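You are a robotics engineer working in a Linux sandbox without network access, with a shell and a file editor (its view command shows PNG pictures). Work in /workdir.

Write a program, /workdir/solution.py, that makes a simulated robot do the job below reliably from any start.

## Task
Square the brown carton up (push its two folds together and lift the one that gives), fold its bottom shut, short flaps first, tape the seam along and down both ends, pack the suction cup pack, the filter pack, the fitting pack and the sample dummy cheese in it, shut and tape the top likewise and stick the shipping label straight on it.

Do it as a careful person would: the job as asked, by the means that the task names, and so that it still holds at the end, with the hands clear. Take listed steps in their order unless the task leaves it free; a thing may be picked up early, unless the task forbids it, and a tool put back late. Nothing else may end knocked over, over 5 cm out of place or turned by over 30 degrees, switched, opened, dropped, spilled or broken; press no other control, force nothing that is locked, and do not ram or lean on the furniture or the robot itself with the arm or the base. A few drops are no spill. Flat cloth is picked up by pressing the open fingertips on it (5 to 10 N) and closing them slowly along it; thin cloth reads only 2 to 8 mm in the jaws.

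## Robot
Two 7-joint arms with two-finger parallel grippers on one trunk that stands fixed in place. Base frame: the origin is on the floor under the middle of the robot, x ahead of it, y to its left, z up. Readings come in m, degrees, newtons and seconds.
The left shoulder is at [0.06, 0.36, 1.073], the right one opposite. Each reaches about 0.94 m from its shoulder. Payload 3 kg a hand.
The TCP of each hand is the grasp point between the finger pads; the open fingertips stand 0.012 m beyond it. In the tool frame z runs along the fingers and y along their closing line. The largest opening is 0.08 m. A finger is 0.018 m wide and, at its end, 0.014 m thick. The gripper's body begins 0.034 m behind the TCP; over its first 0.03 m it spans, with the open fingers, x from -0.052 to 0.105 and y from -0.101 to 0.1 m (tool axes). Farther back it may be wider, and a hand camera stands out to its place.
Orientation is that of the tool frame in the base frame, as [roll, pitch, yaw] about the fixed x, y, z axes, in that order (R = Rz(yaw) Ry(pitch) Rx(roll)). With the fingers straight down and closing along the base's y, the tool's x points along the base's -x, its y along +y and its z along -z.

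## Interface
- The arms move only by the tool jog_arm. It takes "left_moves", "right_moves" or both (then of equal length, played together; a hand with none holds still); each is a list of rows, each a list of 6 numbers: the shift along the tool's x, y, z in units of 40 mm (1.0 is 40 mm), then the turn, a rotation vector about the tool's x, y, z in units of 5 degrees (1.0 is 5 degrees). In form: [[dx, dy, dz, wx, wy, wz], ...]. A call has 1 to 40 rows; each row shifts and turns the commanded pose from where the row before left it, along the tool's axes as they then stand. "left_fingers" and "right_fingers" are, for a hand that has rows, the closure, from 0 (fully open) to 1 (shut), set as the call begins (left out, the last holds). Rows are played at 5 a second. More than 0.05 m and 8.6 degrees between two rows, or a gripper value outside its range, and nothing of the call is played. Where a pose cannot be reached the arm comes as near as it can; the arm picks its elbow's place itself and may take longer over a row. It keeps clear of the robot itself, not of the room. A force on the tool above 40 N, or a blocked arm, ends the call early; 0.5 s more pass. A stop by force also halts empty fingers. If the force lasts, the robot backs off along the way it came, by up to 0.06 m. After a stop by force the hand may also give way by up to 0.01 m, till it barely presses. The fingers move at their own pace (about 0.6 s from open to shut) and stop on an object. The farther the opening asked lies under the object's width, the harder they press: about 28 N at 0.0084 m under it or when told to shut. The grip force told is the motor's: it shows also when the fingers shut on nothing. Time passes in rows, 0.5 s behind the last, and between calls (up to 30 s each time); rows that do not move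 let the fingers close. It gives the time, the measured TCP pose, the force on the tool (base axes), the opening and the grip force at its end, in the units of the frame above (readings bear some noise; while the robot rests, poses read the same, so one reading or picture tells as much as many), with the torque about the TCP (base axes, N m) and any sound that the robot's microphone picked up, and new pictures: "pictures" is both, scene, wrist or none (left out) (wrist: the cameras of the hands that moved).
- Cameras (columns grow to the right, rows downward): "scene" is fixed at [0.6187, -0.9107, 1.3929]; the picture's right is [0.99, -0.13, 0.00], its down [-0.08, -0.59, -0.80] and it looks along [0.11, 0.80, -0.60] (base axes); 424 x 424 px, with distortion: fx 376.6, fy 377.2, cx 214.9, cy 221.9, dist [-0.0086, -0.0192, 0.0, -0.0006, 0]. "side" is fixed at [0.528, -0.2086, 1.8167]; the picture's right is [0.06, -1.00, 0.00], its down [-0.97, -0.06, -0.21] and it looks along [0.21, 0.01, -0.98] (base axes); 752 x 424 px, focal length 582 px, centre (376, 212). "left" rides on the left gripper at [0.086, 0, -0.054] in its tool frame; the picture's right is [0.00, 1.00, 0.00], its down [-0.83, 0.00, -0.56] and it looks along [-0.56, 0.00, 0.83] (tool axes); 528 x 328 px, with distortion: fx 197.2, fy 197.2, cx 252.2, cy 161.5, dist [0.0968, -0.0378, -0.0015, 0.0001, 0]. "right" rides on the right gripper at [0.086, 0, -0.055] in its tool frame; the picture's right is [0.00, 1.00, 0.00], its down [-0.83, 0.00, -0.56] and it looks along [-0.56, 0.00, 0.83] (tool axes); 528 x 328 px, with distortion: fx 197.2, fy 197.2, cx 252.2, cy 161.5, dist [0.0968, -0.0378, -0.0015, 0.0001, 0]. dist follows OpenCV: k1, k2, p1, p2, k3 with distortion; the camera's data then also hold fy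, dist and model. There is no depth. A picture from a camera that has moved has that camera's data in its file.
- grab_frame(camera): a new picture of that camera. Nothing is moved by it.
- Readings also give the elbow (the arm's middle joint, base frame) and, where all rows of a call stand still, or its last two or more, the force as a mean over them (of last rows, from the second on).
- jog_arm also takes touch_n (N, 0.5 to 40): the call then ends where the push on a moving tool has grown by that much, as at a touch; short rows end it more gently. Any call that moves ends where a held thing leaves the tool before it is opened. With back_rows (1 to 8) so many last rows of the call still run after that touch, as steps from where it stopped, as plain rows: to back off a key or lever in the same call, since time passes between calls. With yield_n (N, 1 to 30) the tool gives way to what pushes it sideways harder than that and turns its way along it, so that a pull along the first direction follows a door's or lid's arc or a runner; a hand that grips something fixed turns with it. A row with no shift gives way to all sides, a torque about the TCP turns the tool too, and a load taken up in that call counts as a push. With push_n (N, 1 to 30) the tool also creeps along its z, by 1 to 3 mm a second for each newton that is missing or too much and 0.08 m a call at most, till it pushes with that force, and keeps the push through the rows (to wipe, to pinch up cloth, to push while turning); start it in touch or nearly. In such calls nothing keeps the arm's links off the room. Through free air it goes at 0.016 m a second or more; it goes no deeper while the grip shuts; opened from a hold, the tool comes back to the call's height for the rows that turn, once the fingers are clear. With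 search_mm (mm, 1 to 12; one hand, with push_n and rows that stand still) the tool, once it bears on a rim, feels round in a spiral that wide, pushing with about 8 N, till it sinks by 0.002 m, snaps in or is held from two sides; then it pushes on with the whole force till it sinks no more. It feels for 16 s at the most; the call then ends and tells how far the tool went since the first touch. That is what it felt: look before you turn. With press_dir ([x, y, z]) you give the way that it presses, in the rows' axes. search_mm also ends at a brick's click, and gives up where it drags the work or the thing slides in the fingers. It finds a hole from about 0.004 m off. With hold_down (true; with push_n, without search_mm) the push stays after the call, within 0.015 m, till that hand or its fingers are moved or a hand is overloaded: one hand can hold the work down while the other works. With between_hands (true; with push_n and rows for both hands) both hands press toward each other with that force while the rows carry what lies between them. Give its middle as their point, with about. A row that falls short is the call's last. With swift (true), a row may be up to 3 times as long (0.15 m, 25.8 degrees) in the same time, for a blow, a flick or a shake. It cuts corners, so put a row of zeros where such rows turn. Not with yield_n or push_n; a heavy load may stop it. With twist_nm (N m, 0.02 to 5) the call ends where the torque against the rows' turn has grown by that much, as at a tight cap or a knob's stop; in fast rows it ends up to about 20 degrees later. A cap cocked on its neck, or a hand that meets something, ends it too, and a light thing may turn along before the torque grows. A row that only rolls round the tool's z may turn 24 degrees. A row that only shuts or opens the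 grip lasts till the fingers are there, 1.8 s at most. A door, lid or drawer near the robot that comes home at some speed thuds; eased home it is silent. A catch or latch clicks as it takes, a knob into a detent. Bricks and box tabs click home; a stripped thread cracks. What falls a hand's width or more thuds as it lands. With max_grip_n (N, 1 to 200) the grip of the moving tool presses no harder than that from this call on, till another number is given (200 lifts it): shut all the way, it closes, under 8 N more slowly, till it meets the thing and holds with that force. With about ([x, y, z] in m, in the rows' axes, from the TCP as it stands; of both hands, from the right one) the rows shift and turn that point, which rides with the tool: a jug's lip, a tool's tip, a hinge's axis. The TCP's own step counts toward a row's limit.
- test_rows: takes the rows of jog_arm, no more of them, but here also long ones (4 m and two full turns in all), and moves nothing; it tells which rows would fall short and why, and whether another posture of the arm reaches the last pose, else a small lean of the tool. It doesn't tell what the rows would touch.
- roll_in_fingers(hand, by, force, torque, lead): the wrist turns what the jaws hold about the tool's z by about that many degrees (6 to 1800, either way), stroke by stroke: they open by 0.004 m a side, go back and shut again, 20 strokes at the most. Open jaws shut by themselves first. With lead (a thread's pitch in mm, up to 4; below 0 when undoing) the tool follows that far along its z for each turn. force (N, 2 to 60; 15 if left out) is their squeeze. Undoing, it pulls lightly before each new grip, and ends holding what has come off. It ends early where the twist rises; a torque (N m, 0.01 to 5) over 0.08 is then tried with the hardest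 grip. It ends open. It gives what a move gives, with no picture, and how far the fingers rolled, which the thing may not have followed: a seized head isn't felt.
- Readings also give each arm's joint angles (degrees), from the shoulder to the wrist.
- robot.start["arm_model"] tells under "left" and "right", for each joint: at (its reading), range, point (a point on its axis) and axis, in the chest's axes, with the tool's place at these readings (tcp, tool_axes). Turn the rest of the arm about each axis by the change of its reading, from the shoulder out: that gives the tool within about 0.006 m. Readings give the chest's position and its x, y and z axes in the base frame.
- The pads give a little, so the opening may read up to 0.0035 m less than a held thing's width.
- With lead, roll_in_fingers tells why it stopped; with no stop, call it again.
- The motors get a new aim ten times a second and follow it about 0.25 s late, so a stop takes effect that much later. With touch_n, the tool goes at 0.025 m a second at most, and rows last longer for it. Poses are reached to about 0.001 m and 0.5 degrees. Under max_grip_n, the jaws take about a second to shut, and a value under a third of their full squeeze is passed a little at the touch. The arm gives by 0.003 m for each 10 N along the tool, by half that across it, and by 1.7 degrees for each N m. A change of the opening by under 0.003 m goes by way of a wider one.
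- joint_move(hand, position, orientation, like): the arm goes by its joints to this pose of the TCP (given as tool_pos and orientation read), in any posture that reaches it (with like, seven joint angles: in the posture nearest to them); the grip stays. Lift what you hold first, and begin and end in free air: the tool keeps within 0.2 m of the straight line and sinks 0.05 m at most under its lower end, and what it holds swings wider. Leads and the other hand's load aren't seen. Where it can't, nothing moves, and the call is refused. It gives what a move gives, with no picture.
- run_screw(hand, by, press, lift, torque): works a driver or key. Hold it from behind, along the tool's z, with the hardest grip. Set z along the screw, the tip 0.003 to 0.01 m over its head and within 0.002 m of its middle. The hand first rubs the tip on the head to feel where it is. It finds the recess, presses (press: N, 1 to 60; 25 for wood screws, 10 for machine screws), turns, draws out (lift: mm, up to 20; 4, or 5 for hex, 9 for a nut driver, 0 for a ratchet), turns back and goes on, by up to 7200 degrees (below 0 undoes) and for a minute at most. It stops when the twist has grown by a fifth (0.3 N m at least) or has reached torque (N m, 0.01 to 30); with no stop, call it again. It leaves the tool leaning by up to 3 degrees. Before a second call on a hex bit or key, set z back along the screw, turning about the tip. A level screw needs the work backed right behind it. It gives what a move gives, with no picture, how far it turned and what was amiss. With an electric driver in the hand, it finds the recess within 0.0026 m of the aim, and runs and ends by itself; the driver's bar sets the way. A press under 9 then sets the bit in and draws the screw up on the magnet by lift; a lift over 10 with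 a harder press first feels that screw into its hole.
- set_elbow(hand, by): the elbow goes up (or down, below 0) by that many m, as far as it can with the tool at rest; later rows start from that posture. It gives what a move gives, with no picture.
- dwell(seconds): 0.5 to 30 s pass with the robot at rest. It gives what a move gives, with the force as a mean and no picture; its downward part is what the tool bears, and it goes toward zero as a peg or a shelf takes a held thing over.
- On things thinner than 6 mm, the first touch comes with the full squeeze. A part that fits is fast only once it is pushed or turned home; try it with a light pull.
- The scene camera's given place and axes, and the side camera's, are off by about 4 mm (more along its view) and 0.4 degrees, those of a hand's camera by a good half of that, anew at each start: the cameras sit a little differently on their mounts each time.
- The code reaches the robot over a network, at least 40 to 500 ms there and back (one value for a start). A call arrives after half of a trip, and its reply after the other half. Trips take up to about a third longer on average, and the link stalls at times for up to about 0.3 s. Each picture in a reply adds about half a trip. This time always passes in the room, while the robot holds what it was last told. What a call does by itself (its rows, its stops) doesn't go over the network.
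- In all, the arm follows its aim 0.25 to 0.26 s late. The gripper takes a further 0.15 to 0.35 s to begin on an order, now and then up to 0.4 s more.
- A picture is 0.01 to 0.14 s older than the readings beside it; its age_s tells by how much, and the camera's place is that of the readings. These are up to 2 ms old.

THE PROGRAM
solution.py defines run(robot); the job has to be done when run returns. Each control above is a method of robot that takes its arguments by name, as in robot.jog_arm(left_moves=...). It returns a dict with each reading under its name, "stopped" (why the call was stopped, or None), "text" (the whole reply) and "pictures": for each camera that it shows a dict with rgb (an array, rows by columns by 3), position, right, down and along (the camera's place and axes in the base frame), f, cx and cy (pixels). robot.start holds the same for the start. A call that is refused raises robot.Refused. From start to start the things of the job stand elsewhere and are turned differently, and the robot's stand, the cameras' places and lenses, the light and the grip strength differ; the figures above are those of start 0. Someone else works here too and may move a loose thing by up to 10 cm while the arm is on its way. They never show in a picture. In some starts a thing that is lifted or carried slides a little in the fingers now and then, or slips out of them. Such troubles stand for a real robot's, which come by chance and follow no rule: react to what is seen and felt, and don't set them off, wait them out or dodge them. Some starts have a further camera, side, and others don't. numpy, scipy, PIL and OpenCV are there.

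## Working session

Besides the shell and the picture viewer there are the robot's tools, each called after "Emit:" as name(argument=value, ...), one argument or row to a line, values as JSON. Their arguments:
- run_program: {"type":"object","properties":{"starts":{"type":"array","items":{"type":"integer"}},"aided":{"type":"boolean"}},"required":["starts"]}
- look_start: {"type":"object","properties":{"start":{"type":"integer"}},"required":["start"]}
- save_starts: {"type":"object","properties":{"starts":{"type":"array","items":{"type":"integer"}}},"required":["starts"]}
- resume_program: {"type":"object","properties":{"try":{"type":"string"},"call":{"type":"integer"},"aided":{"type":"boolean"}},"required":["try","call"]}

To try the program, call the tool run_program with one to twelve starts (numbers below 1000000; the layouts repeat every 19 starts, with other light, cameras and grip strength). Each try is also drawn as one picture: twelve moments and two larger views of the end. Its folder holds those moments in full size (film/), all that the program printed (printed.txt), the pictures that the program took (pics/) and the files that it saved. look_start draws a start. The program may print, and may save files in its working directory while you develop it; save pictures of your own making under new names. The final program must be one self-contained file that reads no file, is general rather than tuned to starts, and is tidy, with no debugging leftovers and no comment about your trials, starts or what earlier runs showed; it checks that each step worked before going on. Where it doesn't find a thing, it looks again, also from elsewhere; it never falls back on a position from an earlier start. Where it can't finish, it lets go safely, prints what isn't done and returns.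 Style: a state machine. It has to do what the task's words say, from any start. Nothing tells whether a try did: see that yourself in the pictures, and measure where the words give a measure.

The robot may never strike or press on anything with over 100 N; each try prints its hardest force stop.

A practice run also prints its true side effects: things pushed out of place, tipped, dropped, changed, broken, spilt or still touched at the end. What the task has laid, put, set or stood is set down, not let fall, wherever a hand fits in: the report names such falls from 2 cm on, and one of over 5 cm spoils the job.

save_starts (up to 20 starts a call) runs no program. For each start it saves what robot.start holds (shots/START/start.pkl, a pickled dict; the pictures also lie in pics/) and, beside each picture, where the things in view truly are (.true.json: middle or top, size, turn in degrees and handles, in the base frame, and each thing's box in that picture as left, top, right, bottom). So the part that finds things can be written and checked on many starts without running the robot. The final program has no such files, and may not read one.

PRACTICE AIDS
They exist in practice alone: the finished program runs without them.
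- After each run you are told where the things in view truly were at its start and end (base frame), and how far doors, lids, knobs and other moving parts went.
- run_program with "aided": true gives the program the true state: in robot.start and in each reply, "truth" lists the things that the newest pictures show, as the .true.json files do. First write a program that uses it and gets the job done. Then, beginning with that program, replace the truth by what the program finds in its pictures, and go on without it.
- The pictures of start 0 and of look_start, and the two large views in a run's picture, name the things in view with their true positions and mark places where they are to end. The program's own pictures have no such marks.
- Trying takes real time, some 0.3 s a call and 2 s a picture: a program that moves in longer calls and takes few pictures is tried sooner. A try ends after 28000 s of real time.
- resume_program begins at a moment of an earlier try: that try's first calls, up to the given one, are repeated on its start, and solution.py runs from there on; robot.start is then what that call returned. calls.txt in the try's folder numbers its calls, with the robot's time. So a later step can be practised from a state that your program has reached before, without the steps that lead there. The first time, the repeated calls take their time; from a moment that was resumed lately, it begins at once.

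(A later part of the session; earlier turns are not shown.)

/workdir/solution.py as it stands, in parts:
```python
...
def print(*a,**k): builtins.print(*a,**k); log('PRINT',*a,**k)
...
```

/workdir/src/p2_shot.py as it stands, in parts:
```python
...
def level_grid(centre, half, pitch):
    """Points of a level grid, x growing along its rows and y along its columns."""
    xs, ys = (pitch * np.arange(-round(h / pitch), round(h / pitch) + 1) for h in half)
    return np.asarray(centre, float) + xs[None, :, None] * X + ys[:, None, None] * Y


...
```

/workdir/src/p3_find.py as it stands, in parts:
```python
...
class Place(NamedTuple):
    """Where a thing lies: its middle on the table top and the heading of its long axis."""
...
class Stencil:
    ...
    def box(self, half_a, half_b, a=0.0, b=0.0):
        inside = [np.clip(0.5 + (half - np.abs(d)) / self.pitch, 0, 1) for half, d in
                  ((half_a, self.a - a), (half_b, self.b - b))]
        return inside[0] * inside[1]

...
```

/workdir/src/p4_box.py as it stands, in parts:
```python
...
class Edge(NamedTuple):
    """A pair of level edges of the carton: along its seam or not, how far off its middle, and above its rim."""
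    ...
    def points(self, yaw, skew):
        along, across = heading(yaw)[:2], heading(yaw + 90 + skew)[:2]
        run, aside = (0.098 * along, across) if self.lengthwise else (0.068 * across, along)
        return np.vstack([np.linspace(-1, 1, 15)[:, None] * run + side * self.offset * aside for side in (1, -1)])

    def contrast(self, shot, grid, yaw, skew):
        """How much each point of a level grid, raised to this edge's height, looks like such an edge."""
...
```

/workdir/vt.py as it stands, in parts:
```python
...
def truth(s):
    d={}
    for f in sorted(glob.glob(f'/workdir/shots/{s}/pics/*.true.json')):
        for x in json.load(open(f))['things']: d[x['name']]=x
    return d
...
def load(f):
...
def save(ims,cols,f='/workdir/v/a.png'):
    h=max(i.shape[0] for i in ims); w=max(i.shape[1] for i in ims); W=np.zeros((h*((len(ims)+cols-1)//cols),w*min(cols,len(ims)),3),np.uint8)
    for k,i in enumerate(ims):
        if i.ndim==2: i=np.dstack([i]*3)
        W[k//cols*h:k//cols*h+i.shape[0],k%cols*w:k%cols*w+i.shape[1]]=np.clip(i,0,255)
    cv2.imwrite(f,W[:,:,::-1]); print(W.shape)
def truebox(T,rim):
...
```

View /workdir/runs/046_start23/film.png

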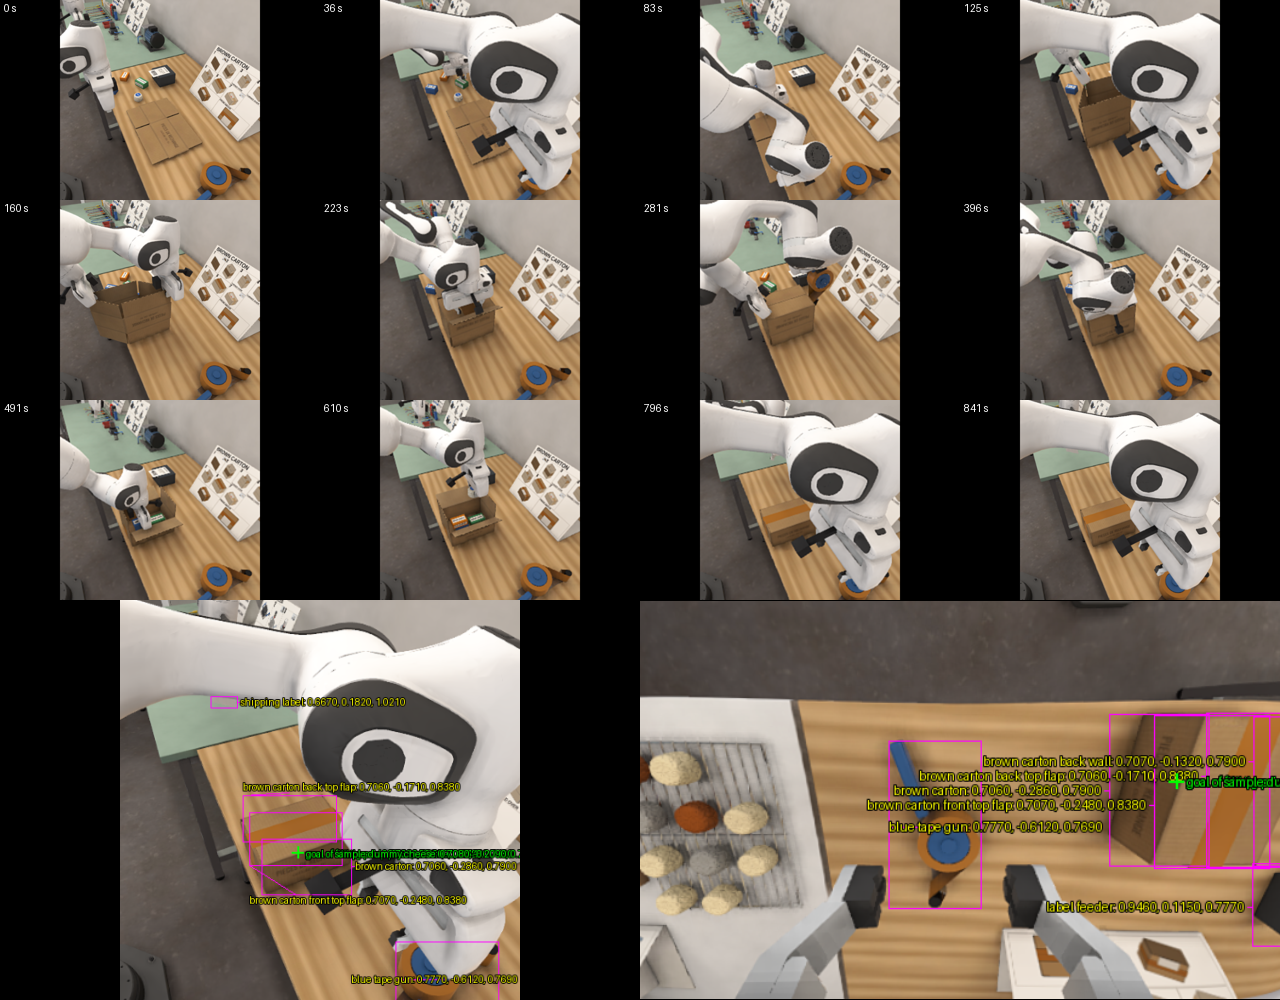

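```bash
cd /workdir; rm -f v/a.png; python3 - <<'E'
from vt import *
ims=[]
for n in ('310_left','315_left','317_left','319_left','067_right','147_right'):
    S=load(f'runs/046_start23/shot_{n}.pkl'); ims.append(S.colour[::-1,::-1]); t=S.truth.get('shipping label'); print(n,t and (t['centre'],t['yaw'],t.get('tilt')),S.tool.p)
save(ims,3)
E
tail -32 runs/033*/solution.py; sed -n '/STATE take_gun_top/,/STATE check_tape_top/p' runs/046*/log.txt | cut -c1-150 | sed 's/0\.\([0-9]\)/.\1/g' | awk 'NR<14 || NR>36'; sed -n '/STATE return_gun call/,/STATE check_tape/p' runs/046*/log.txt | cut -c1-150 | sed 's/0\.\([0-9]\)/.\1/g'
```

```text
310_left ([0.92, 0.115, 0.815], -90.0, 0) [0.755 0.145 0.958]
315_left ([0.872, 0.115, 0.852], -90.0, 42) [0.826 0.114 0.891]
317_left ([0.702, -0.208, 0.871], -92.0, 33) [ 0.653 -0.207  0.904]
319_left ([0.705, -0.209, 0.855], -92.0, 6) [ 0.652 -0.209  0.873]
067_right ([0.92, 0.115, 0.815], -90.0, 0) [ 0.695 -0.209  1.093]
147_right ([0.92, 0.115, 0.815], -90.0, 0) [ 0.711 -0.204  1.02 ]
(656, 1584, 3)
def wallpose(C,B,side,tilt,psi,half):
    t=np.radians(tilt); w=-side*B.n; p,R=aim(-w*(half+.009*abs(np.sin(t))),w,tilt); Q=rot(B.n,psi)
    return C+Q@p,Q@R
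def pinch(P,d,pitch):
    k=np.radians(pitch); return P,zaxis(d*np.cos(k)-Z*np.sin(k),np.cross(Z,d))
def lab(g,tag):
    g.truth.pop('shipping label',0); g.grab('right'); g.grab('scene'); t=g.truth.get('shipping label',{}); print(tag,g.last['left_tool_pos'],g.F('left'),t.get('centre'),t.get('yaw'),t.get('tilt'),t.get('foot_top_z'))
def jm(g,h,P,like):
    try:
        o=g.r.joint_move(hand=h,position=[float(x) for x in P[0]],orientation=[float(x) for x in Rot.from_matrix(P[1]).as_euler('xyz',degrees=True)],like=[float(x) for x in like])
        g.note(o); g.cmd[h]=g.meas(h); print('jm',h,o['time'],o[h+'_joint angles'],o['stopped']); return True
    except g.r.Refused as e: print('refused',e); return False
def qs(g,h='left'): print('   q',g.last['time'],g.last[h+'_joint angles'],g.last[h+'_elbow'])
def run(robot):
    g=Rig(robot); B=Box([.694,-.174],0,.914); d=X; qs(g,'right')
    def lab(tag):
        g.truth.pop('shipping label',0); g.grab('side'); g.grab('right'); t=g.truth.get('shipping label',{}); print(tag,g.last['left_tool_pos'],g.F('left'),g.F('right'),t.get('centre'),t.get('yaw'),t.get('tilt'),t.get('foot_top_z'))
    def pr(a,h): 
        z=rot(Y,15)@-Z; return B.at(a,0,h)-.012*z,zaxis(z,X)
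    def pr2(a,h): 
        z=rot(Y,10)@-Z; return B.at(a,0,h)-.012*z,zaxis(z,X)
    g.move(left=pinch(B.at(-.045,0,.032),d,45),step=.01); lab('low')
    g.move(right=[up(g.meas('right'),.08),pr(.06,.1),pr(.042,.015)],rf=.6); lab('over')
    g.move(right=pr(.042,-.01),touch_n=6,step=.003); lab('pressed')
    p=g.meas('right'); g.move(right=[p]*5,push_n=8,press_dir=[float(x) for x in p[1].T@-Z],hold_down=True); lab('hold')
    l=g.meas('left'); g.move(left=[l]*4,lf=.85); lab('open')
    for k in (1,2,4): g.move(left=off(l,-.01*k*X),step=.005); lab('back')
    g.move(left=off(l,-.08*X+.1*Z+.1*Y)); lab('away')
    g.move(right=pr(.042,.03)); lab('lifted')
    for a in (0,-.04):
        g.move(right=pr(a,.012)); g.move(right=pr(a,-.01),touch_n=8,step=.003); g.move(right=pr(a,.03)); lab('dab')
    g.move(right=pr(-.06,.12)); lab('end')
STATE take_gun_top call 264 t=688 23:53:16
# 265 travel:1086 t=692 R[.740 -.609 .989] F[1 -1 0] w.0800 q[-21 51 5 51 -8 92 -17]
# 266 look right ['see_gun', 'look_from']
    find gun (array([ .704 , -.6233,  .7398]), np.float64(9.3), .81) ([[.703, -.623, .769]], 9.0)
# 267 travel_down:1244 t=696 R[.730 -.619 .801] F[1 -0 -0] w.0560 q[-37 47 16 100 4 17 -40]
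# 268 reach_in:1104 t=697 R[.730 -.619 .769] F[0 1 1] w.0560 q[-36 51 16 98 4 14 -41]
# 269 take_gun:1513 t=699 R[.730 -.619 .769] F[-0 -0 0] w.0220 q[-36 51 16 98 4 14 -41]
# 270 take_gun:1517 t=703 R[.729 -.619 .908] F[0 -0 -4] w.0220 q[-38 34 17 102 5 26 -38]
STATE aim_gun_top call 270 t=703 23:54:01
# 271 aim_gun:1541 t=711 R[.829 -.210 1.080] F[0 0 -4] w.0220 q[-14 41 24 71 37 62 72]
# 272 look left ['g', 'aim_gun']
    roller -.0445 tilt 41.0 78
# 273 aim_gun:1547 t=713 R[.829 -.210 1.081] F[0 -0 -5] w.0220 q[-19 45 29 69 46 66 66]
# 292 roller_touch:1532 t=757 R[.434 -.201 .972] F[-0 0 -3] w.0220 q[-30 -18 35 166 111 71 -27] >>heard: rip STOP touch
# 293 cut_tape:1600 t=760 R[.435 -.200 .926] F[-5 -1 -3] w.0218 q[-32 -5 35 163 112 68 -37] >>heard: rip, snap, rip
# 294 cut_tape:1604 t=762 R[.454 -.201 .943] F[-3 0 -4] w.0218 q[-32 -7 35 160 107 65 -24]
# 295 cut_tape:1604 t=764 R[.472 -.202 .957] F[-2 -0 -4] w.0218 q[-31 -7 35 156 102 63 -14]
# 296 cut_tape:1604 t=765 R[.481 -.202 .963] F[-4 -1 -4] w.0218 q[-31 -7 35 155 100 63 -8] >>heard: snap
# 297 cut_tape:1605 t=766 R[.441 -.201 .958] F[0 1 -5] w.0218 q[-30 -13 34 162 105 66 -15]
# 298 cut_tape:1612 t=770 L[.707 .009 .967] F[1 0 -0] w.0558 q[-24 55 62 92 -20 43 -60] R[.499 -.203 1.100] F[0 0 -4] w.0218 q[-31 -24 30 147 8
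STATE return_gun_top call 298 t=770 23:58:09
# 299 return_gun:1625 t=777 R[.729 -.618 .815] F[-1 2 -2] w.0218 q[-39 45 20 104 16 10 -53]
# 300 return_gun:1626 t=778 R[.729 -.618 .814] F[0 -1 -3] w.0218 q[-39 45 20 104 16 10 -53] STOP touch
# 301 return_gun:1628 t=780 R[.729 -.618 .814] F[0 1 1] w.0560 q[-39 45 20 104 16 10 -53]
# 302 return_gun:1629 t=781 R[.729 -.617 .913] F[-0 0 -1] w.0560 q[-39 33 19 106 16 18 -49]
# 303 travel:1086 t=784 R[.740 -.607 .989] F[-1 0 -0] w.0800 q[-20 51 4 51 -7 93 -17]
# 304 look right ['see_gun', 'look_from']
    find gun (array([ .6956, -.6572,  .7398]), np.float64(18.0), .81) ([[.694, -.657, .769]], 18.0)
STATE check_tape_top call 304 t=784 23:58:41
STATE return_gun call 122 t=334 23:42:18
# 123 return_gun:1625 t=341 R[.728 -.619 .816] F[0 0 -5] w.0220 q[-28 44 10 99 78 13 -107]
# 124 return_gun:1626 t=344 R[.728 -.619 .774] F[-1 1 -2] w.0220 q[-30 50 13 95 84 12 -115] STOP touch
# 125 return_gun:1628 t=346 R[.728 -.619 .774] F[0 -0 -1] w.0558 q[-29 50 12 95 83 12 -113]
# 126 return_gun:1629 t=347 R[.728 -.618 .874] F[1 -0 -1] w.0558 q[-26 36 7 103 71 16 -97]
# 127 travel:1086 t=350 R[.741 -.607 .989] F[-0 0 -0] w.0800 q[-10 51 -16 53 7 91 -23]
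# 128 look right ['see_gun', 'look_from']
    find gun (array([ .704 , -.6233,  .7398]), np.float64(9.3), .8) ([[.703, -.623, .769]], 9.0)
STATE check_tape call 128 t=350 23:42:53
```

View /workdir/v/a.png

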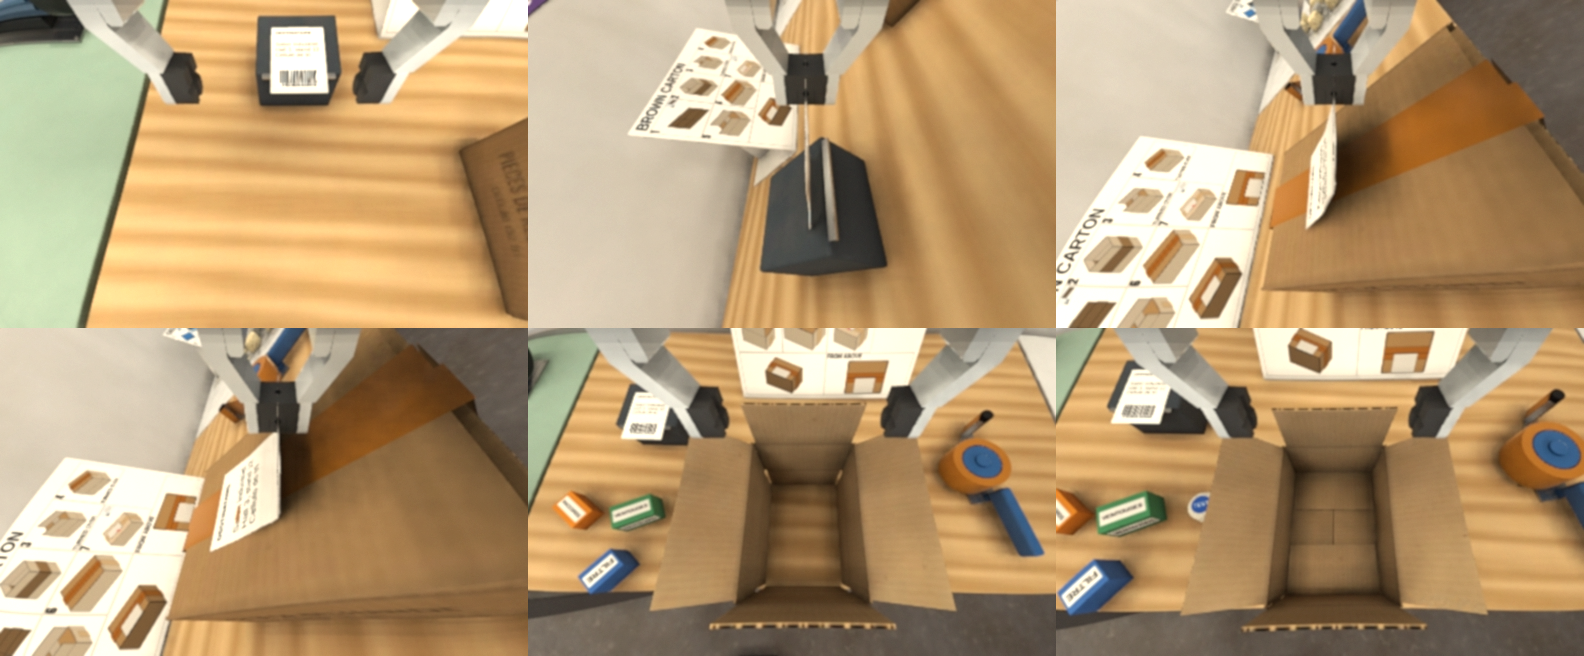

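```bash
cd /workdir; cat > solution.py <<'E'
import time
def run(robot):
    a=time.strftime('%H:%M:%S',time.gmtime()); robot.dwell(seconds=15); print(a,time.strftime('%H:%M:%S',time.gmtime()))
E
sed -n '/STATE cut_tape call/,/STATE return_gun call/p' runs/046*/log.txt | cut -c1-150 | sed 's/0\.\([0-9]\)/.\1/g'; sed -n '/STATE aim_gun_top/,/STATE cut_tape_top/p' runs/046*/log.txt | cut -c1-130 | sed -e 's/0\.\([0-9]\)/.\1/g' -e 's/q\[[^]]*\]//'; grep -h roller runs/045*/log.txt
```

```text
STATE cut_tape call 115 t=318 23:41:35
# 116 cut_tape:1596 t=321 R[.419 -.203 1.046] F[0 -1 -4] w.0221 q[6 -38 8 170 108 45 -9]
# 117 roller_touch:1532 t=323 R[.433 -.203 1.046] F[-0 -0 -4] w.0221 q[5 -34 8 167 108 45 -10] >>heard: rip STOP touch
# 118 cut_tape:1600 t=326 R[.433 -.201 1.001] F[-4 -0 -4] w.0218 q[4 -26 9 168 116 48 -23] >>heard: rip
# 119 cut_tape:1604 t=328 R[.453 -.201 1.018] F[-4 0 -3] w.0220 q[4 -25 8 163 106 45 -9]
# 120 cut_tape:1604 t=329 R[.471 -.202 1.031] F[-3 0 -4] w.0220 q[4 -23 8 159 97 45 3] >>heard: snap
# 121 cut_tape:1605 t=331 R[.440 -.201 1.033] F[-0 0 -4] w.0220 q[5 -30 8 164 99 45 2]
# 122 cut_tape:1612 t=334 L[.701 .013 1.042] F[-0 -1 1] w.0559 q[-3 31 31 91 22 50 -79] R[.498 -.201 1.174] F[-1 1 -4] w.0218 q[-0 -29 6 144 66 
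STATE return_gun call 122 t=334 23:42:18
STATE aim_gun_top call 270 t=703 23:54:01
# 271 aim_gun:1541 t=711 R[.829 -.210 1.080] F[0 0 -4] w.0220 
# 272 look left ['g', 'aim_gun']
    roller -.0445 tilt 41.0 78
# 273 aim_gun:1547 t=713 R[.829 -.210 1.081] F[0 -0 -5] w.0220 
# 274 look left ['g', 'aim_gun']
    roller .0005 tilt 28.800659385970512 90
# 275 aim_gun:1552 t=715 R[.829 -.208 1.001] F[0 -1 -4] w.0220 
# 276 roller_touch:1532 t=717 R[.811 -.208 1.000] F[2 1 -4] w.0220  >>heard: rip STOP touch
STATE tape_far_half_top call 276 t=717 23:54:58
# 277 tape_far_half:1572 t=722 R[.791 -.208 1.067] F[-0 -0 -4] w.0220  >>heard: snap, rip, snap, rip, s
# 278 roller_touch:1532 t=724 R[.791 -.207 1.063] F[-1 1 -1] w.0220  >>heard: rip STOP touch
# 279 roll:1561 t=725 R[.797 -.208 1.062] F[0 1 1] w.0220 
# 280 roll:1561 t=727 R[.778 -.208 1.062] F[1 -1 6] w.0220  >>heard: rip
# 281 roll:1561 t=729 R[.751 -.207 1.062] F[1 0 5] w.0220  >>heard: rip
# 282 roll:1561 t=731 R[.730 -.206 1.062] F[1 -0 5] w.0220  >>heard: rip
STATE shift_hold_top call 282 t=731 23:55:44
# 283 shift_hold:1583 t=735 L[.705 -.138 .855] F[-3 4 9] w.0554  >>heard: rip
# 284 shift_hold:1585 t=738 L[.705 -.138 .855] F[-1 3 12] w.0554 
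STATE tape_near_half_top call 284 t=738 23:56:09
# 285 roll:1561 t=740 R[.685 -.205 1.060] F[0 0 -1] w.0220  >>heard: rip
# 286 roll:1561 t=743 R[.622 -.205 1.052] F[0 -1 2] w.0220  >>heard: rip
# 287 roll:1561 t=746 R[.558 -.204 1.038] F[-0 0 4] w.0220  >>heard: rip
# 288 roll:1561 t=748 R[.507 -.203 1.023] F[-0 0 1] w.0220  >>heard: rip
# 289 roll:1561 t=751 R[.469 -.202 1.005] F[0 -1 2] w.0220  >>heard: rip
# 290 roll:1561 t=752 R[.447 -.201 .998] F[-3 0 2] w.0220 
STATE cut_tape_top call 290 t=752 23:57:06
    roller -0.0005 tilt 41.0 90
```

Emit:
run_program(
  starts=[0,1],
  aided=true,
)

```text
start 0: the program ran to its end; ended at 16 s after 1 calls; force stops 0; side effects: none; picture: runs/047_start0/film.png
truly, at the start (base frame, m): brown carton middle [0.667, -0.21, 0.742], turned -76.0 degrees; suction cup pack middle [0.607, 0.105, 0.758], turned -22.0 degrees; brown carton inside top [0.627, -0.22, 0.818], turned -76.0 degrees; filter pack middle [0.691, 0.004, 0.76], turned 52.0 degrees; fitting pack middle [0.772, 0.056, 0.754], turned 77.0 degrees; sample dummy cheese middle [0.779, 0.196, 0.758], turned -177.0 degrees; shipping label middle [0.872, 0.017, 0.815], turned -88.0 degrees; brown carton front bottom flap middle [0.584, -0.231, 0.742], turned to 0.0 degrees (shut 90.0, open 0.0); brown carton left bottom flap middle [0.58, -0.201, 0.748], turned to 0.0 degrees (shut 90.0, open 0.0); brown carton back bottom flap middle [0.62, -0.376, 0.751], turned to 0.0 degrees (shut 90.0, open 0.0); brown carton right bottom flap middle [0.631, -0.405, 0.744], turned to -0.0 degrees (shut 90.0, open 0.0); brown carton left wall middle [0.66, -0.181, 0.748], turned to 2.0 degrees (shut 90.0, open 0.0); brown carton back wall middle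 [0.704, -0.355, 0.751], turned to 178.0 degrees (shut 90.0, open 0.0); brown carton left top flap middle [0.74, -0.161, 0.748], turned to 0.0 degrees (shut 90.0, open 0.0); brown carton front top flap middle [0.751, -0.189, 0.742], turned to 0.0 degrees (shut 90.0, open 0.0); brown carton back top flap middle [0.788, -0.334, 0.751], turned to 0.0 degrees (shut 90.0, open 0.0)
truly, at the end (base frame, m): brown carton middle [0.667, -0.21, 0.742], turned -76.0 degrees; suction cup pack middle [0.607, 0.105, 0.758], turned -22.0 degrees; brown carton inside top [0.627, -0.22, 0.818], turned -76.0 degrees; filter pack middle [0.691, 0.004, 0.76], turned 52.0 degrees; fitting pack middle [0.772, 0.056, 0.754], turned 77.0 degrees; sample dummy cheese middle [0.779, 0.196, 0.758], turned -177.0 degrees; shipping label middle [0.872, 0.017, 0.815], turned -88.0 degrees; brown carton front bottom flap middle [0.584, -0.231, 0.742], turned to 0.0 degrees (shut 90.0, open 0.0); brown carton left bottom flap middle [0.58, -0.201, 0.748], turned to 0.0 degrees (shut 90.0, open 0.0); brown carton back bottom flap middle [0.62, -0.376, 0.751], turned to 0.0 degrees (shut 90.0, open 0.0); brown carton right bottom flap middle [0.631, -0.405, 0.744], turned to -0.0 degrees (shut 90.0, open 0.0); brown carton left wall middle [0.66, -0.181, 0.748], turned to 2.0 degrees (shut 90.0, open 0.0); brown carton back wall middle [0.704, -0.355, 0.751], turned to 178.0 degrees (shut 90.0, open 0.0); brown carton left top flap middle [0.74, -0.161, 0.748], turned to 0.0 degrees (shut 90.0, open 0.0); brown carton front top flap middle [0.751, -0.189, 0.742], turned to 0.0 degrees (shut 90.0, open 0.0); brown carton back top flap middle [0.788, -0.334, 0.751], turned to 0.0 degrees (shut 90.0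, open 0.0)
truly, parts that move: brown carton front bottom flap turns from 90 (shut) to 0 (open) degrees: 0 at the start, 0 to 0 on the way, 0 at the end; brown carton left bottom flap turns from 90 (shut) to 0 (open) degrees: 0 at the start, 0 to 0 on the way, 0 at the end; brown carton back bottom flap turns from 90 (shut) to 0 (open) degrees: 0 at the start, 0 to 0 on the way, 0 at the end; brown carton right bottom flap turns from 90 (shut) to 0 (open) degrees: -0 at the start, -0 to -0 on the way, -0 at the end; brown carton left wall turns from 90 (shut) to 0 (open) degrees: 2 at the start, 2 to 2 on the way, 2 at the end; brown carton back wall turns from 90 (shut) to 0 (open) degrees: 178 at the start, 178 to 178 on the way, 178 at the end; brown carton left top flap turns from 90 (shut) to 0 (open) degrees: 0 at the start, 0 to 0 on the way, 0 at the end; brown carton front top flap turns from 90 (shut) to 0 (open) degrees: 0 at the start, 0 to 0 on the way, 0 at the end
00:08:43 00:08:53

start 1: the program ran to its end; ended at 16 s after 1 calls; force stops 0; side effects: none; picture: runs/047_start1/film.png
truly, at the start (base frame, m): brown carton middle [0.696, -0.245, 0.742], turned -85.0 degrees; suction cup pack middle [0.585, -0.003, 0.758], turned -155.0 degrees; brown carton inside top [0.654, -0.249, 0.818], turned -85.0 degrees; filter pack middle [0.667, 0.215, 0.76], turned -136.0 degrees; fitting pack middle [0.721, 0.115, 0.754], turned -179.0 degrees; sample dummy cheese middle [0.691, -0.071, 0.758], turned -44.0 degrees; shipping label middle [0.898, 0.049, 0.815], turned -59.0 degrees; brown carton left bottom flap middle [0.611, -0.223, 0.748], turned to 0.0 degrees (shut 90.0, open 0.0); brown carton front bottom flap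 middle [0.61, -0.253, 0.742], turned to 0.0 degrees (shut 90.0, open 0.0); brown carton left wall middle [0.693, -0.215, 0.748], turned to 2.0 degrees (shut 90.0, open 0.0); brown carton back bottom flap middle [0.625, -0.402, 0.751], turned to 0.0 degrees (shut 90.0, open 0.0); brown carton right bottom flap middle [0.631, -0.432, 0.744], turned to -0.0 degrees (shut 90.0, open 0.0); brown carton back wall middle [0.711, -0.394, 0.751], turned to 178.0 degrees (shut 90.0, open 0.0); label feeder middle [0.92, 0.062, 0.777], turned -59.0 degrees; brown carton left top flap middle [0.776, -0.207, 0.748], turned to 0.0 degrees (shut 90.0, open 0.0); brown carton right wall middle [0.713, -0.424, 0.744], turned to 2.0 degrees (shut 90.0, open 0.0)
truly, at the end (base frame, m): brown carton middle [0.696, -0.245, 0.742], turned -85.0 degrees; suction cup pack middle [0.585, -0.003, 0.758], turned -155.0 degrees; brown carton inside top [0.654, -0.249, 0.818], turned -85.0 degrees; filter pack middle [0.667, 0.215, 0.76], turned -136.0 degrees; fitting pack middle [0.721, 0.115, 0.754], turned -179.0 degrees; sample dummy cheese middle [0.691, -0.071, 0.758], turned -44.0 degrees; shipping label middle [0.898, 0.049, 0.815], turned -59.0 degrees; brown carton left bottom flap middle [0.611, -0.223, 0.748], turned to 0.0 degrees (shut 90.0, open 0.0); brown carton front bottom flap middle [0.61, -0.253, 0.742], turned to 0.0 degrees (shut 90.0, open 0.0); brown carton left wall middle [0.693, -0.215, 0.748], turned to 2.0 degrees (shut 90.0, open 0.0); brown carton back bottom flap middle [0.625, -0.402, 0.751], turned to 0.0 degrees (shut 90.0, open 0.0); brown carton right bottom flap middle [0.631, -0.432, 0.744], turned to -0.0 degrees (shut 90.0, open 0.0); brown carton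 back wall middle [0.711, -0.394, 0.751], turned to 178.0 degrees (shut 90.0, open 0.0); label feeder middle [0.92, 0.062, 0.777], turned -59.0 degrees; brown carton left top flap middle [0.776, -0.207, 0.748], turned to 0.0 degrees (shut 90.0, open 0.0); brown carton right wall middle [0.713, -0.424, 0.744], turned to 2.0 degrees (shut 90.0, open 0.0)
truly, parts that move: brown carton left bottom flap turns from 90 (shut) to 0 (open) degrees: 0 at the start, 0 to 0 on the way, 0 at the end; brown carton front bottom flap turns from 90 (shut) to 0 (open) degrees: 0 at the start, 0 to 0 on the way, 0 at the end; brown carton left wall turns from 90 (shut) to 0 (open) degrees: 2 at the start, 2 to 2 on the way, 2 at the end; brown carton back bottom flap turns from 90 (shut) to 0 (open) degrees: 0 at the start, 0 to 0 on the way, 0 at the end; brown carton right bottom flap turns from 90 (shut) to 0 (open) degrees: -0 at the start, -0 to -0 on the way, -0 at the end; brown carton back wall turns from 90 (shut) to 0 (open) degrees: 178 at the start, 178 to 178 on the way, 178 at the end; brown carton left top flap turns from 90 (shut) to 0 (open) degrees: 0 at the start, 0 to 0 on the way, 0 at the end; brown carton right wall turns from 90 (shut) to 0 (open) degrees: 2 at the start, 2 to 2 on the way, 2 at the end
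00:08:41 00:08:53
```

Emit:
run_program(
  starts=[2],
  aided=true,
)

```text
start 2: the program ran to its end; ended at 16 s after 1 calls; force stops 0; side effects: none; picture: runs/048_start2/film.png
truly, at the start (base frame, m): brown carton middle [0.665, -0.135, 0.742], turned -91.0 degrees; suction cup pack middle [0.629, 0.198, 0.758], turned 148.0 degrees; brown carton inside top [0.623, -0.134, 0.818], turned -91.0 degrees; filter pack middle [0.646, 0.057, 0.76], turned 95.0 degrees; fitting pack middle [0.74, 0.186, 0.754], turned 160.0 degrees; sample dummy cheese middle [0.776, 0.021, 0.758], turned -95.0 degrees; shipping label middle [0.87, 0.115, 0.815], turned -90.0 degrees; brown carton back bottom flap middle [0.576, -0.283, 0.751], turned to 0.0 degrees (shut 90.0, open 0.0); brown carton right bottom flap middle [0.579, -0.313, 0.744], turned to -0.0 degrees (shut 90.0, open 0.0); brown carton front bottom flap middle [0.579, -0.133, 0.742], turned to 0.0 degrees (shut 90.0, open 0.0); brown carton left bottom flap middle [0.584, -0.103, 0.748], turned to 0.0 degrees (shut 90.0, open 0.0); brown carton back wall middle [0.662, -0.285, 0.751], turned to 178.0 degrees (shut 90.0, open 0.0); brown carton right wall middle [0.662, -0.315, 0.744], turned to 2.0 degrees (shut 90.0, open 0.0); brown carton left wall middle [0.666, -0.105, 0.748], turned to 2.0 degrees (shut 90.0, open 0.0); brown carton back top flap middle [0.749, -0.287, 0.751], turned to 0.0 degrees (shut 90.0, open 0.0); brown carton right top flap middle [0.744, -0.317, 0.744], turned to -0.0 degrees (shut 90.0, open 0.0)
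truly, at the end (base frame, m): brown carton middle [0.665, -0.135, 0.742], turned -91.0 degrees; suction cup pack middle [0.629, 0.198, 0.758], turned 148.0 degrees; brown carton inside top [0.623, -0.134, 0.818], turned -91.0 degrees; filter pack middle [0.646, 0.057, 0.76], turned 95.0 degrees; fitting pack middle [0.74, 0.186, 0.754], turned 160.0 degrees; sample dummy cheese middle [0.776, 0.021, 0.758], turned -95.0 degrees; shipping label middle [0.87, 0.115, 0.815], turned -90.0 degrees; brown carton back bottom flap middle [0.576, -0.283, 0.751], turned to 0.0 degrees (shut 90.0, open 0.0); brown carton right bottom flap middle [0.579, -0.313, 0.744], turned to -0.0 degrees (shut 90.0, open 0.0); brown carton front bottom flap middle [0.579, -0.133, 0.742], turned to 0.0 degrees (shut 90.0, open 0.0); brown carton left bottom flap middle [0.584, -0.103, 0.748], turned to 0.0 degrees (shut 90.0, open 0.0); brown carton back wall middle [0.662, -0.285, 0.751], turned to 178.0 degrees (shut 90.0, open 0.0); brown carton right wall middle [0.662, -0.315, 0.744], turned to 2.0 degrees (shut 90.0, open 0.0); brown carton left wall middle [0.666, -0.105, 0.748], turned to 2.0 degrees (shut 90.0, open 0.0); brown carton back top flap middle [0.749, -0.287, 0.751], turned to 0.0 degrees (shut 90.0, open 0.0); brown carton right top flap middle [0.744, -0.317, 0.744], turned to -0.0 degrees (shut 90.0, open 0.0)
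truly, parts that move: brown carton back bottom flap turns from 90 (shut) to 0 (open) degrees: 0 at the start, 0 to 0 on the way, 0 at the end; brown carton right bottom flap turns from 90 (shut) to 0 (open) degrees: -0 at the start, -0 to -0 on the way, -0 at the end; brown carton front bottom flap turns from 90 (shut) to 0 (open) degrees: 0 at the start, 0 to 0 on the way, 0 at the end; brown carton left bottom flap turns from 90 (shut) to 0 (open) degrees: 0 at the start, 0 to 0 on the way, 0 at the end; brown carton back wall turns from 90 (shut) to 0 (open) degrees: 178 at the start, 178 to 178 on the way, 178 at the end; brown carton right wall turns from 90 (shut) to 0 (open) degrees: 2 at the start, 2 to 2 on the way, 2 at the end; brown carton left wall turns from 90 (shut) to 0 (open) degrees: 2 at the start, 2 to 2 on the way, 2 at the end; brown carton back top flap turns from 90 (shut) to 0 (open) degrees: 0 at the start, 0 to 0 on the way, 0 at the end
00:09:50 00:10:11
```

```bash
cd /workdir; grep -h "snap" runs/04[3-6]*/log.txt | sed -e 's/q\[[^]]*\]//' | cut -c1-200; sed -n '/STATE tape_seam_top/,$p' runs/045*/log.txt | sed -e 's/q\[[^]]*\]//' | cut -c1-150 | head -12; ls runs/046*/film; rm -f v/a.png; python3 - <<'E'
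from vt import *
ims=[]
for n in ('306_right','130_right','274_left','100_left'):
    g=glob.glob(f'runs/046_start23/shot_{n}.pkl')
    if g: S=load(g[0]); ims.append(S.colour[::-1,::-1])
fs=sorted(glob.glob('runs/046_start23/film/*'))
for f in (fs[8],fs[9],fs[11]):
    im=cv2.imread(f)[:,:,::-1]; h,w=im.shape[:2]; ims.append(cv2.resize(im[int(.48*h):int(.78*h),int(.2*w):int(.68*w)],(528,328),interpolation=cv2.INTER_CUBIC))
save(ims,3)
E
ls runs/046*/ | grep shot | tr '\n' ' '
```

```text
# 120 tape_seam:1388 t=333 R[0.461 -0.214 1.030] F[-2 1 -4] w0.0225  >>heard: snap
# 297 tape_seam:1382 t=806 R[0.430 -0.213 0.926] F[-3 -0 -4] w0.0221  >>heard: rip, rip, snap, rip
# 300 return_gun:1401 t=812 R[0.391 -0.385 1.025] F[-0 -1 -4] w0.0220  >>right hand out of reach, approached as far as the arm can: row 11 (row 11: joint 5, 6 at its end (1 is at the shoulder); short 
# 120 cut_tape:1604 t=329 R[0.471 -0.202 1.031] F[-3 0 -4] w0.0220  >>heard: snap
# 277 tape_far_half:1572 t=722 R[0.791 -0.208 1.067] F[-0 -0 -4] w0.0220  >>heard: snap, rip, snap, rip, snap, rip, snap, rip
# 293 cut_tape:1600 t=760 R[0.435 -0.200 0.926] F[-5 -1 -3] w0.0218  >>heard: rip, snap, rip
# 296 cut_tape:1604 t=765 R[0.481 -0.202 0.963] F[-4 -1 -4] w0.0218  >>heard: snap
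STATE tape_seam_top call 265 t=732
# 266 tape_seam:1348 t=741 R[0.821 -0.214 1.080] F[1 0 -5] w0.0215 
# 267 look left ['g', 'tape_seam']
    roller -0.0005 tilt 41.0 90
# 268 tape_seam:1357 t=744 R[0.820 -0.213 1.000] F[-0 -0 -4] w0.0215 
# 269 touch:1338 t=746 R[0.803 -0.214 1.001] F[1 1 -4] w0.0215  >>heard: rip STOP touch
# 270 tape_seam:1361 t=751 R[0.784 -0.213 1.067] F[0 1 -4] w0.0215  >>heard: rip, rip
# 271 touch:1338 t=753 R[0.784 -0.214 1.061] F[0 0 -4] w0.0215  >>heard: rip STOP touch
# 272 tape_seam:1366 t=754 R[0.789 -0.214 1.061] F[-1 -0 1] w0.0215 
# 273 bearing:1343 t=755 R[0.789 -0.214 1.061] F[1 0 2] w0.0215 
# 274 tape_seam:1366 t=757 R[0.768 -0.212 1.061] F[1 1 4] w0.0215  >>heard: rip
# 275 bearing:1343 t=758 R[0.768 -0.213 1.061] F[1 0 4] w0.0215 
00_0s.png
01_36s.png
02_83s.png
03_125s.png
04_160s.png
05_223s.png
06_281s.png
07_396s.png
08_491s.png
09_610s.png
10_796s.png
11_841s.png
(656, 1584, 3)
shot_004_right.pkl shot_005_left.pkl shot_007_right.pkl shot_013_left.pkl shot_020_left.pkl shot_023_right.pkl shot_030_right.pkl shot_048_right.pkl shot_054_scene.pkl shot_060_right.pkl shot_067_right.pkl shot_073_scene.pkl shot_089_right.pkl shot_091_right.pkl shot_097_left.pkl shot_099_left.pkl shot_128_right.pkl shot_131_right.pkl shot_140_right.pkl shot_147_right.pkl shot_150_left.pkl shot_160_left.pkl shot_163_right.pkl shot_174_right.pkl shot_177_right.pkl shot_188_right.pkl shot_191_left.pkl shot_201_left.pkl shot_204_right.pkl shot_215_right.pkl shot_218_left.pkl shot_228_left.pkl shot_231_right.pkl shot_242_right.pkl shot_248_scene.pkl shot_264_right.pkl shot_266_right.pkl shot_272_left.pkl shot_274_left.pkl shot_304_right.pkl shot_307_right.pkl shot_310_left.pkl shot_315_left.pkl shot_317_left.pkl shot_319_left.pkl 
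```

View /workdir/v/a.png

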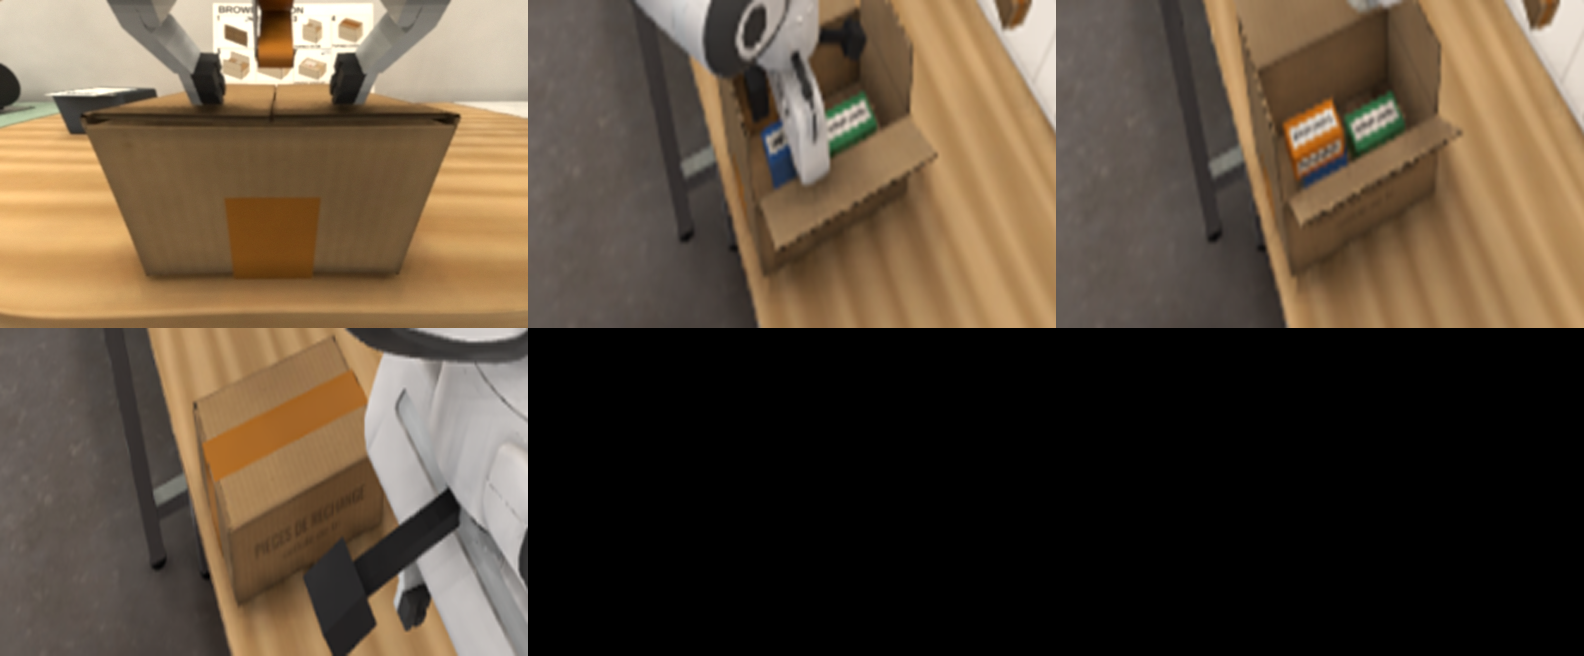

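```bash
cd /workdir; rm -f v/a.png; python3 - <<'E'
from vt import *
S=load('runs/046_start23/shot_319_left.pkl'); a=cv2.resize(np.rot90(S.colour[::-1,::-1][120:,:230],-1).copy(),None,fx=3,fy=3,interpolation=cv2.INTER_CUBIC)
S=load('runs/045_start2/shot_163_right.pkl'); b=cv2.resize(S.colour[::-1,::-1][:70,190:400].copy(),None,fx=3,fy=3,interpolation=cv2.INTER_CUBIC)
im=cv2.imread('runs/046_start23/film/00_0s.png')[:,:,::-1]; h,w=im.shape[:2]; c=cv2.resize(im[int(.2*h):int(.75*h),int(.6*w):],(560,690),interpolation=cv2.INTER_CUBIC); print(h,w)
save([a,c],2)
E
```

```text
400 640
(690, 1248, 3)
```

View /workdir/v/a.png

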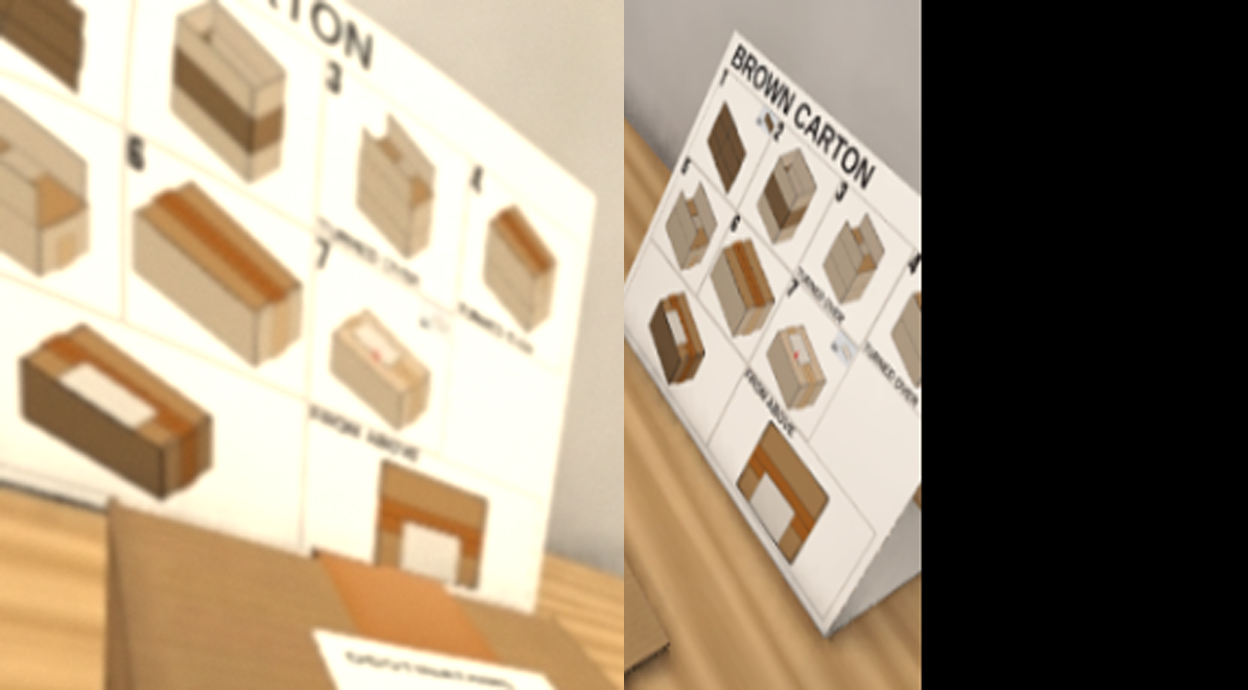

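```bash
cd /workdir; cat > /tmp/c.py <<'E'
from vt import *
for f in ('runs/046_start23/shot_067_right.pkl','runs/046_start23/shot_147_right.pkl','runs/046_start23/shot_188_right.pkl','runs/045_start2/shot_236_right.pkl'):
    S=load(f); box=Place(*S.extra['box']); t,sk=truebox(S.truth,box.p[2]); half=.2
    grid=level_grid(t.p,(half,half),.001); print(f[-28:])
    for e in (Edge(False,.1065,.072),Edge(False,.103,-.004)):
        m=cv2.GaussianBlur(e.contrast(S,grid,t.yaw,sk),(0,0),1.5); pts=e.points(t.yaw,sk)
        for part in (pts[:15],pts[15:]):
            print(' '.join('%2.0f'%(100*cv2.remap(m,(1000*(part+(d*.001,0)+half))[None].astype(np.float32),None,cv2.INTER_LINEAR).mean()) for d in range(-16,21,2)))
print(' '.join('%2d'%d for d in range(-16,21,2)))
E
python3 - < /tmp/c.py
```

```text
6_start23/shot_067_right.pkl
10 11 12 12 14 16 18 23 32 43 55 58 53 60 64 56 48 48 44
23 25 21 18 23 44 66 72 71 62 40 26 30 46 60 61 49 37 35
26 26 27 28 28 28 25 22 23 26 27 35 39 35 31 30 29 26 21
33 23 15 18 33 48 57 55 47 38 33 34 39 42 50 61 54 39 30
6_start23/shot_147_right.pkl
 9  8  9 12 15 20 28 37 45 55 64 59 44 33 28 27 30 32 34
 3  9 15 17 17 20 37 62 72 72 62 37 24 29 46 57 58 57 54
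33 31 29 29 29 28 26 22 21 23 24 31 34 28 21 16 14 13 13
52 26 16 13 15 23 37 46 47 54 60 63 59 59 63 64 63 57 46
6_start23/shot_188_right.pkl
55 56 51 43 33 30 43 57 65 67 55 42 35 29 24 24 27 27 21
17 20 21 23 33 50 62 62 60 60 45 24 15 13 12 11 11 10 10
33 31 30 36 42 53 64 63 53 45 41 31 22 17 22 40 54 64 67
15 17 19 22 30 37 33 25 22 20 20 22 21 20 21 22 23 26 29
45_start2/shot_236_right.pkl
14 13 13 14 15 18 29 46 60 66 60 42 35 40 48 54 57 54 47
11 30 51 62 59 51 58 70 69 67 53 33 28 36 52 63 64 63 61
38 36 33 32 34 35 32 25 24 27 31 40 37 27 19 17 17 17 19
39 21 17 15 18 29 48 57 58 63 67 70 68 64 65 66 67 64 56
-16 -14 -12 -10 -8 -6 -4 -2  0  2  4  6  8 10 12 14 16 18 20
```

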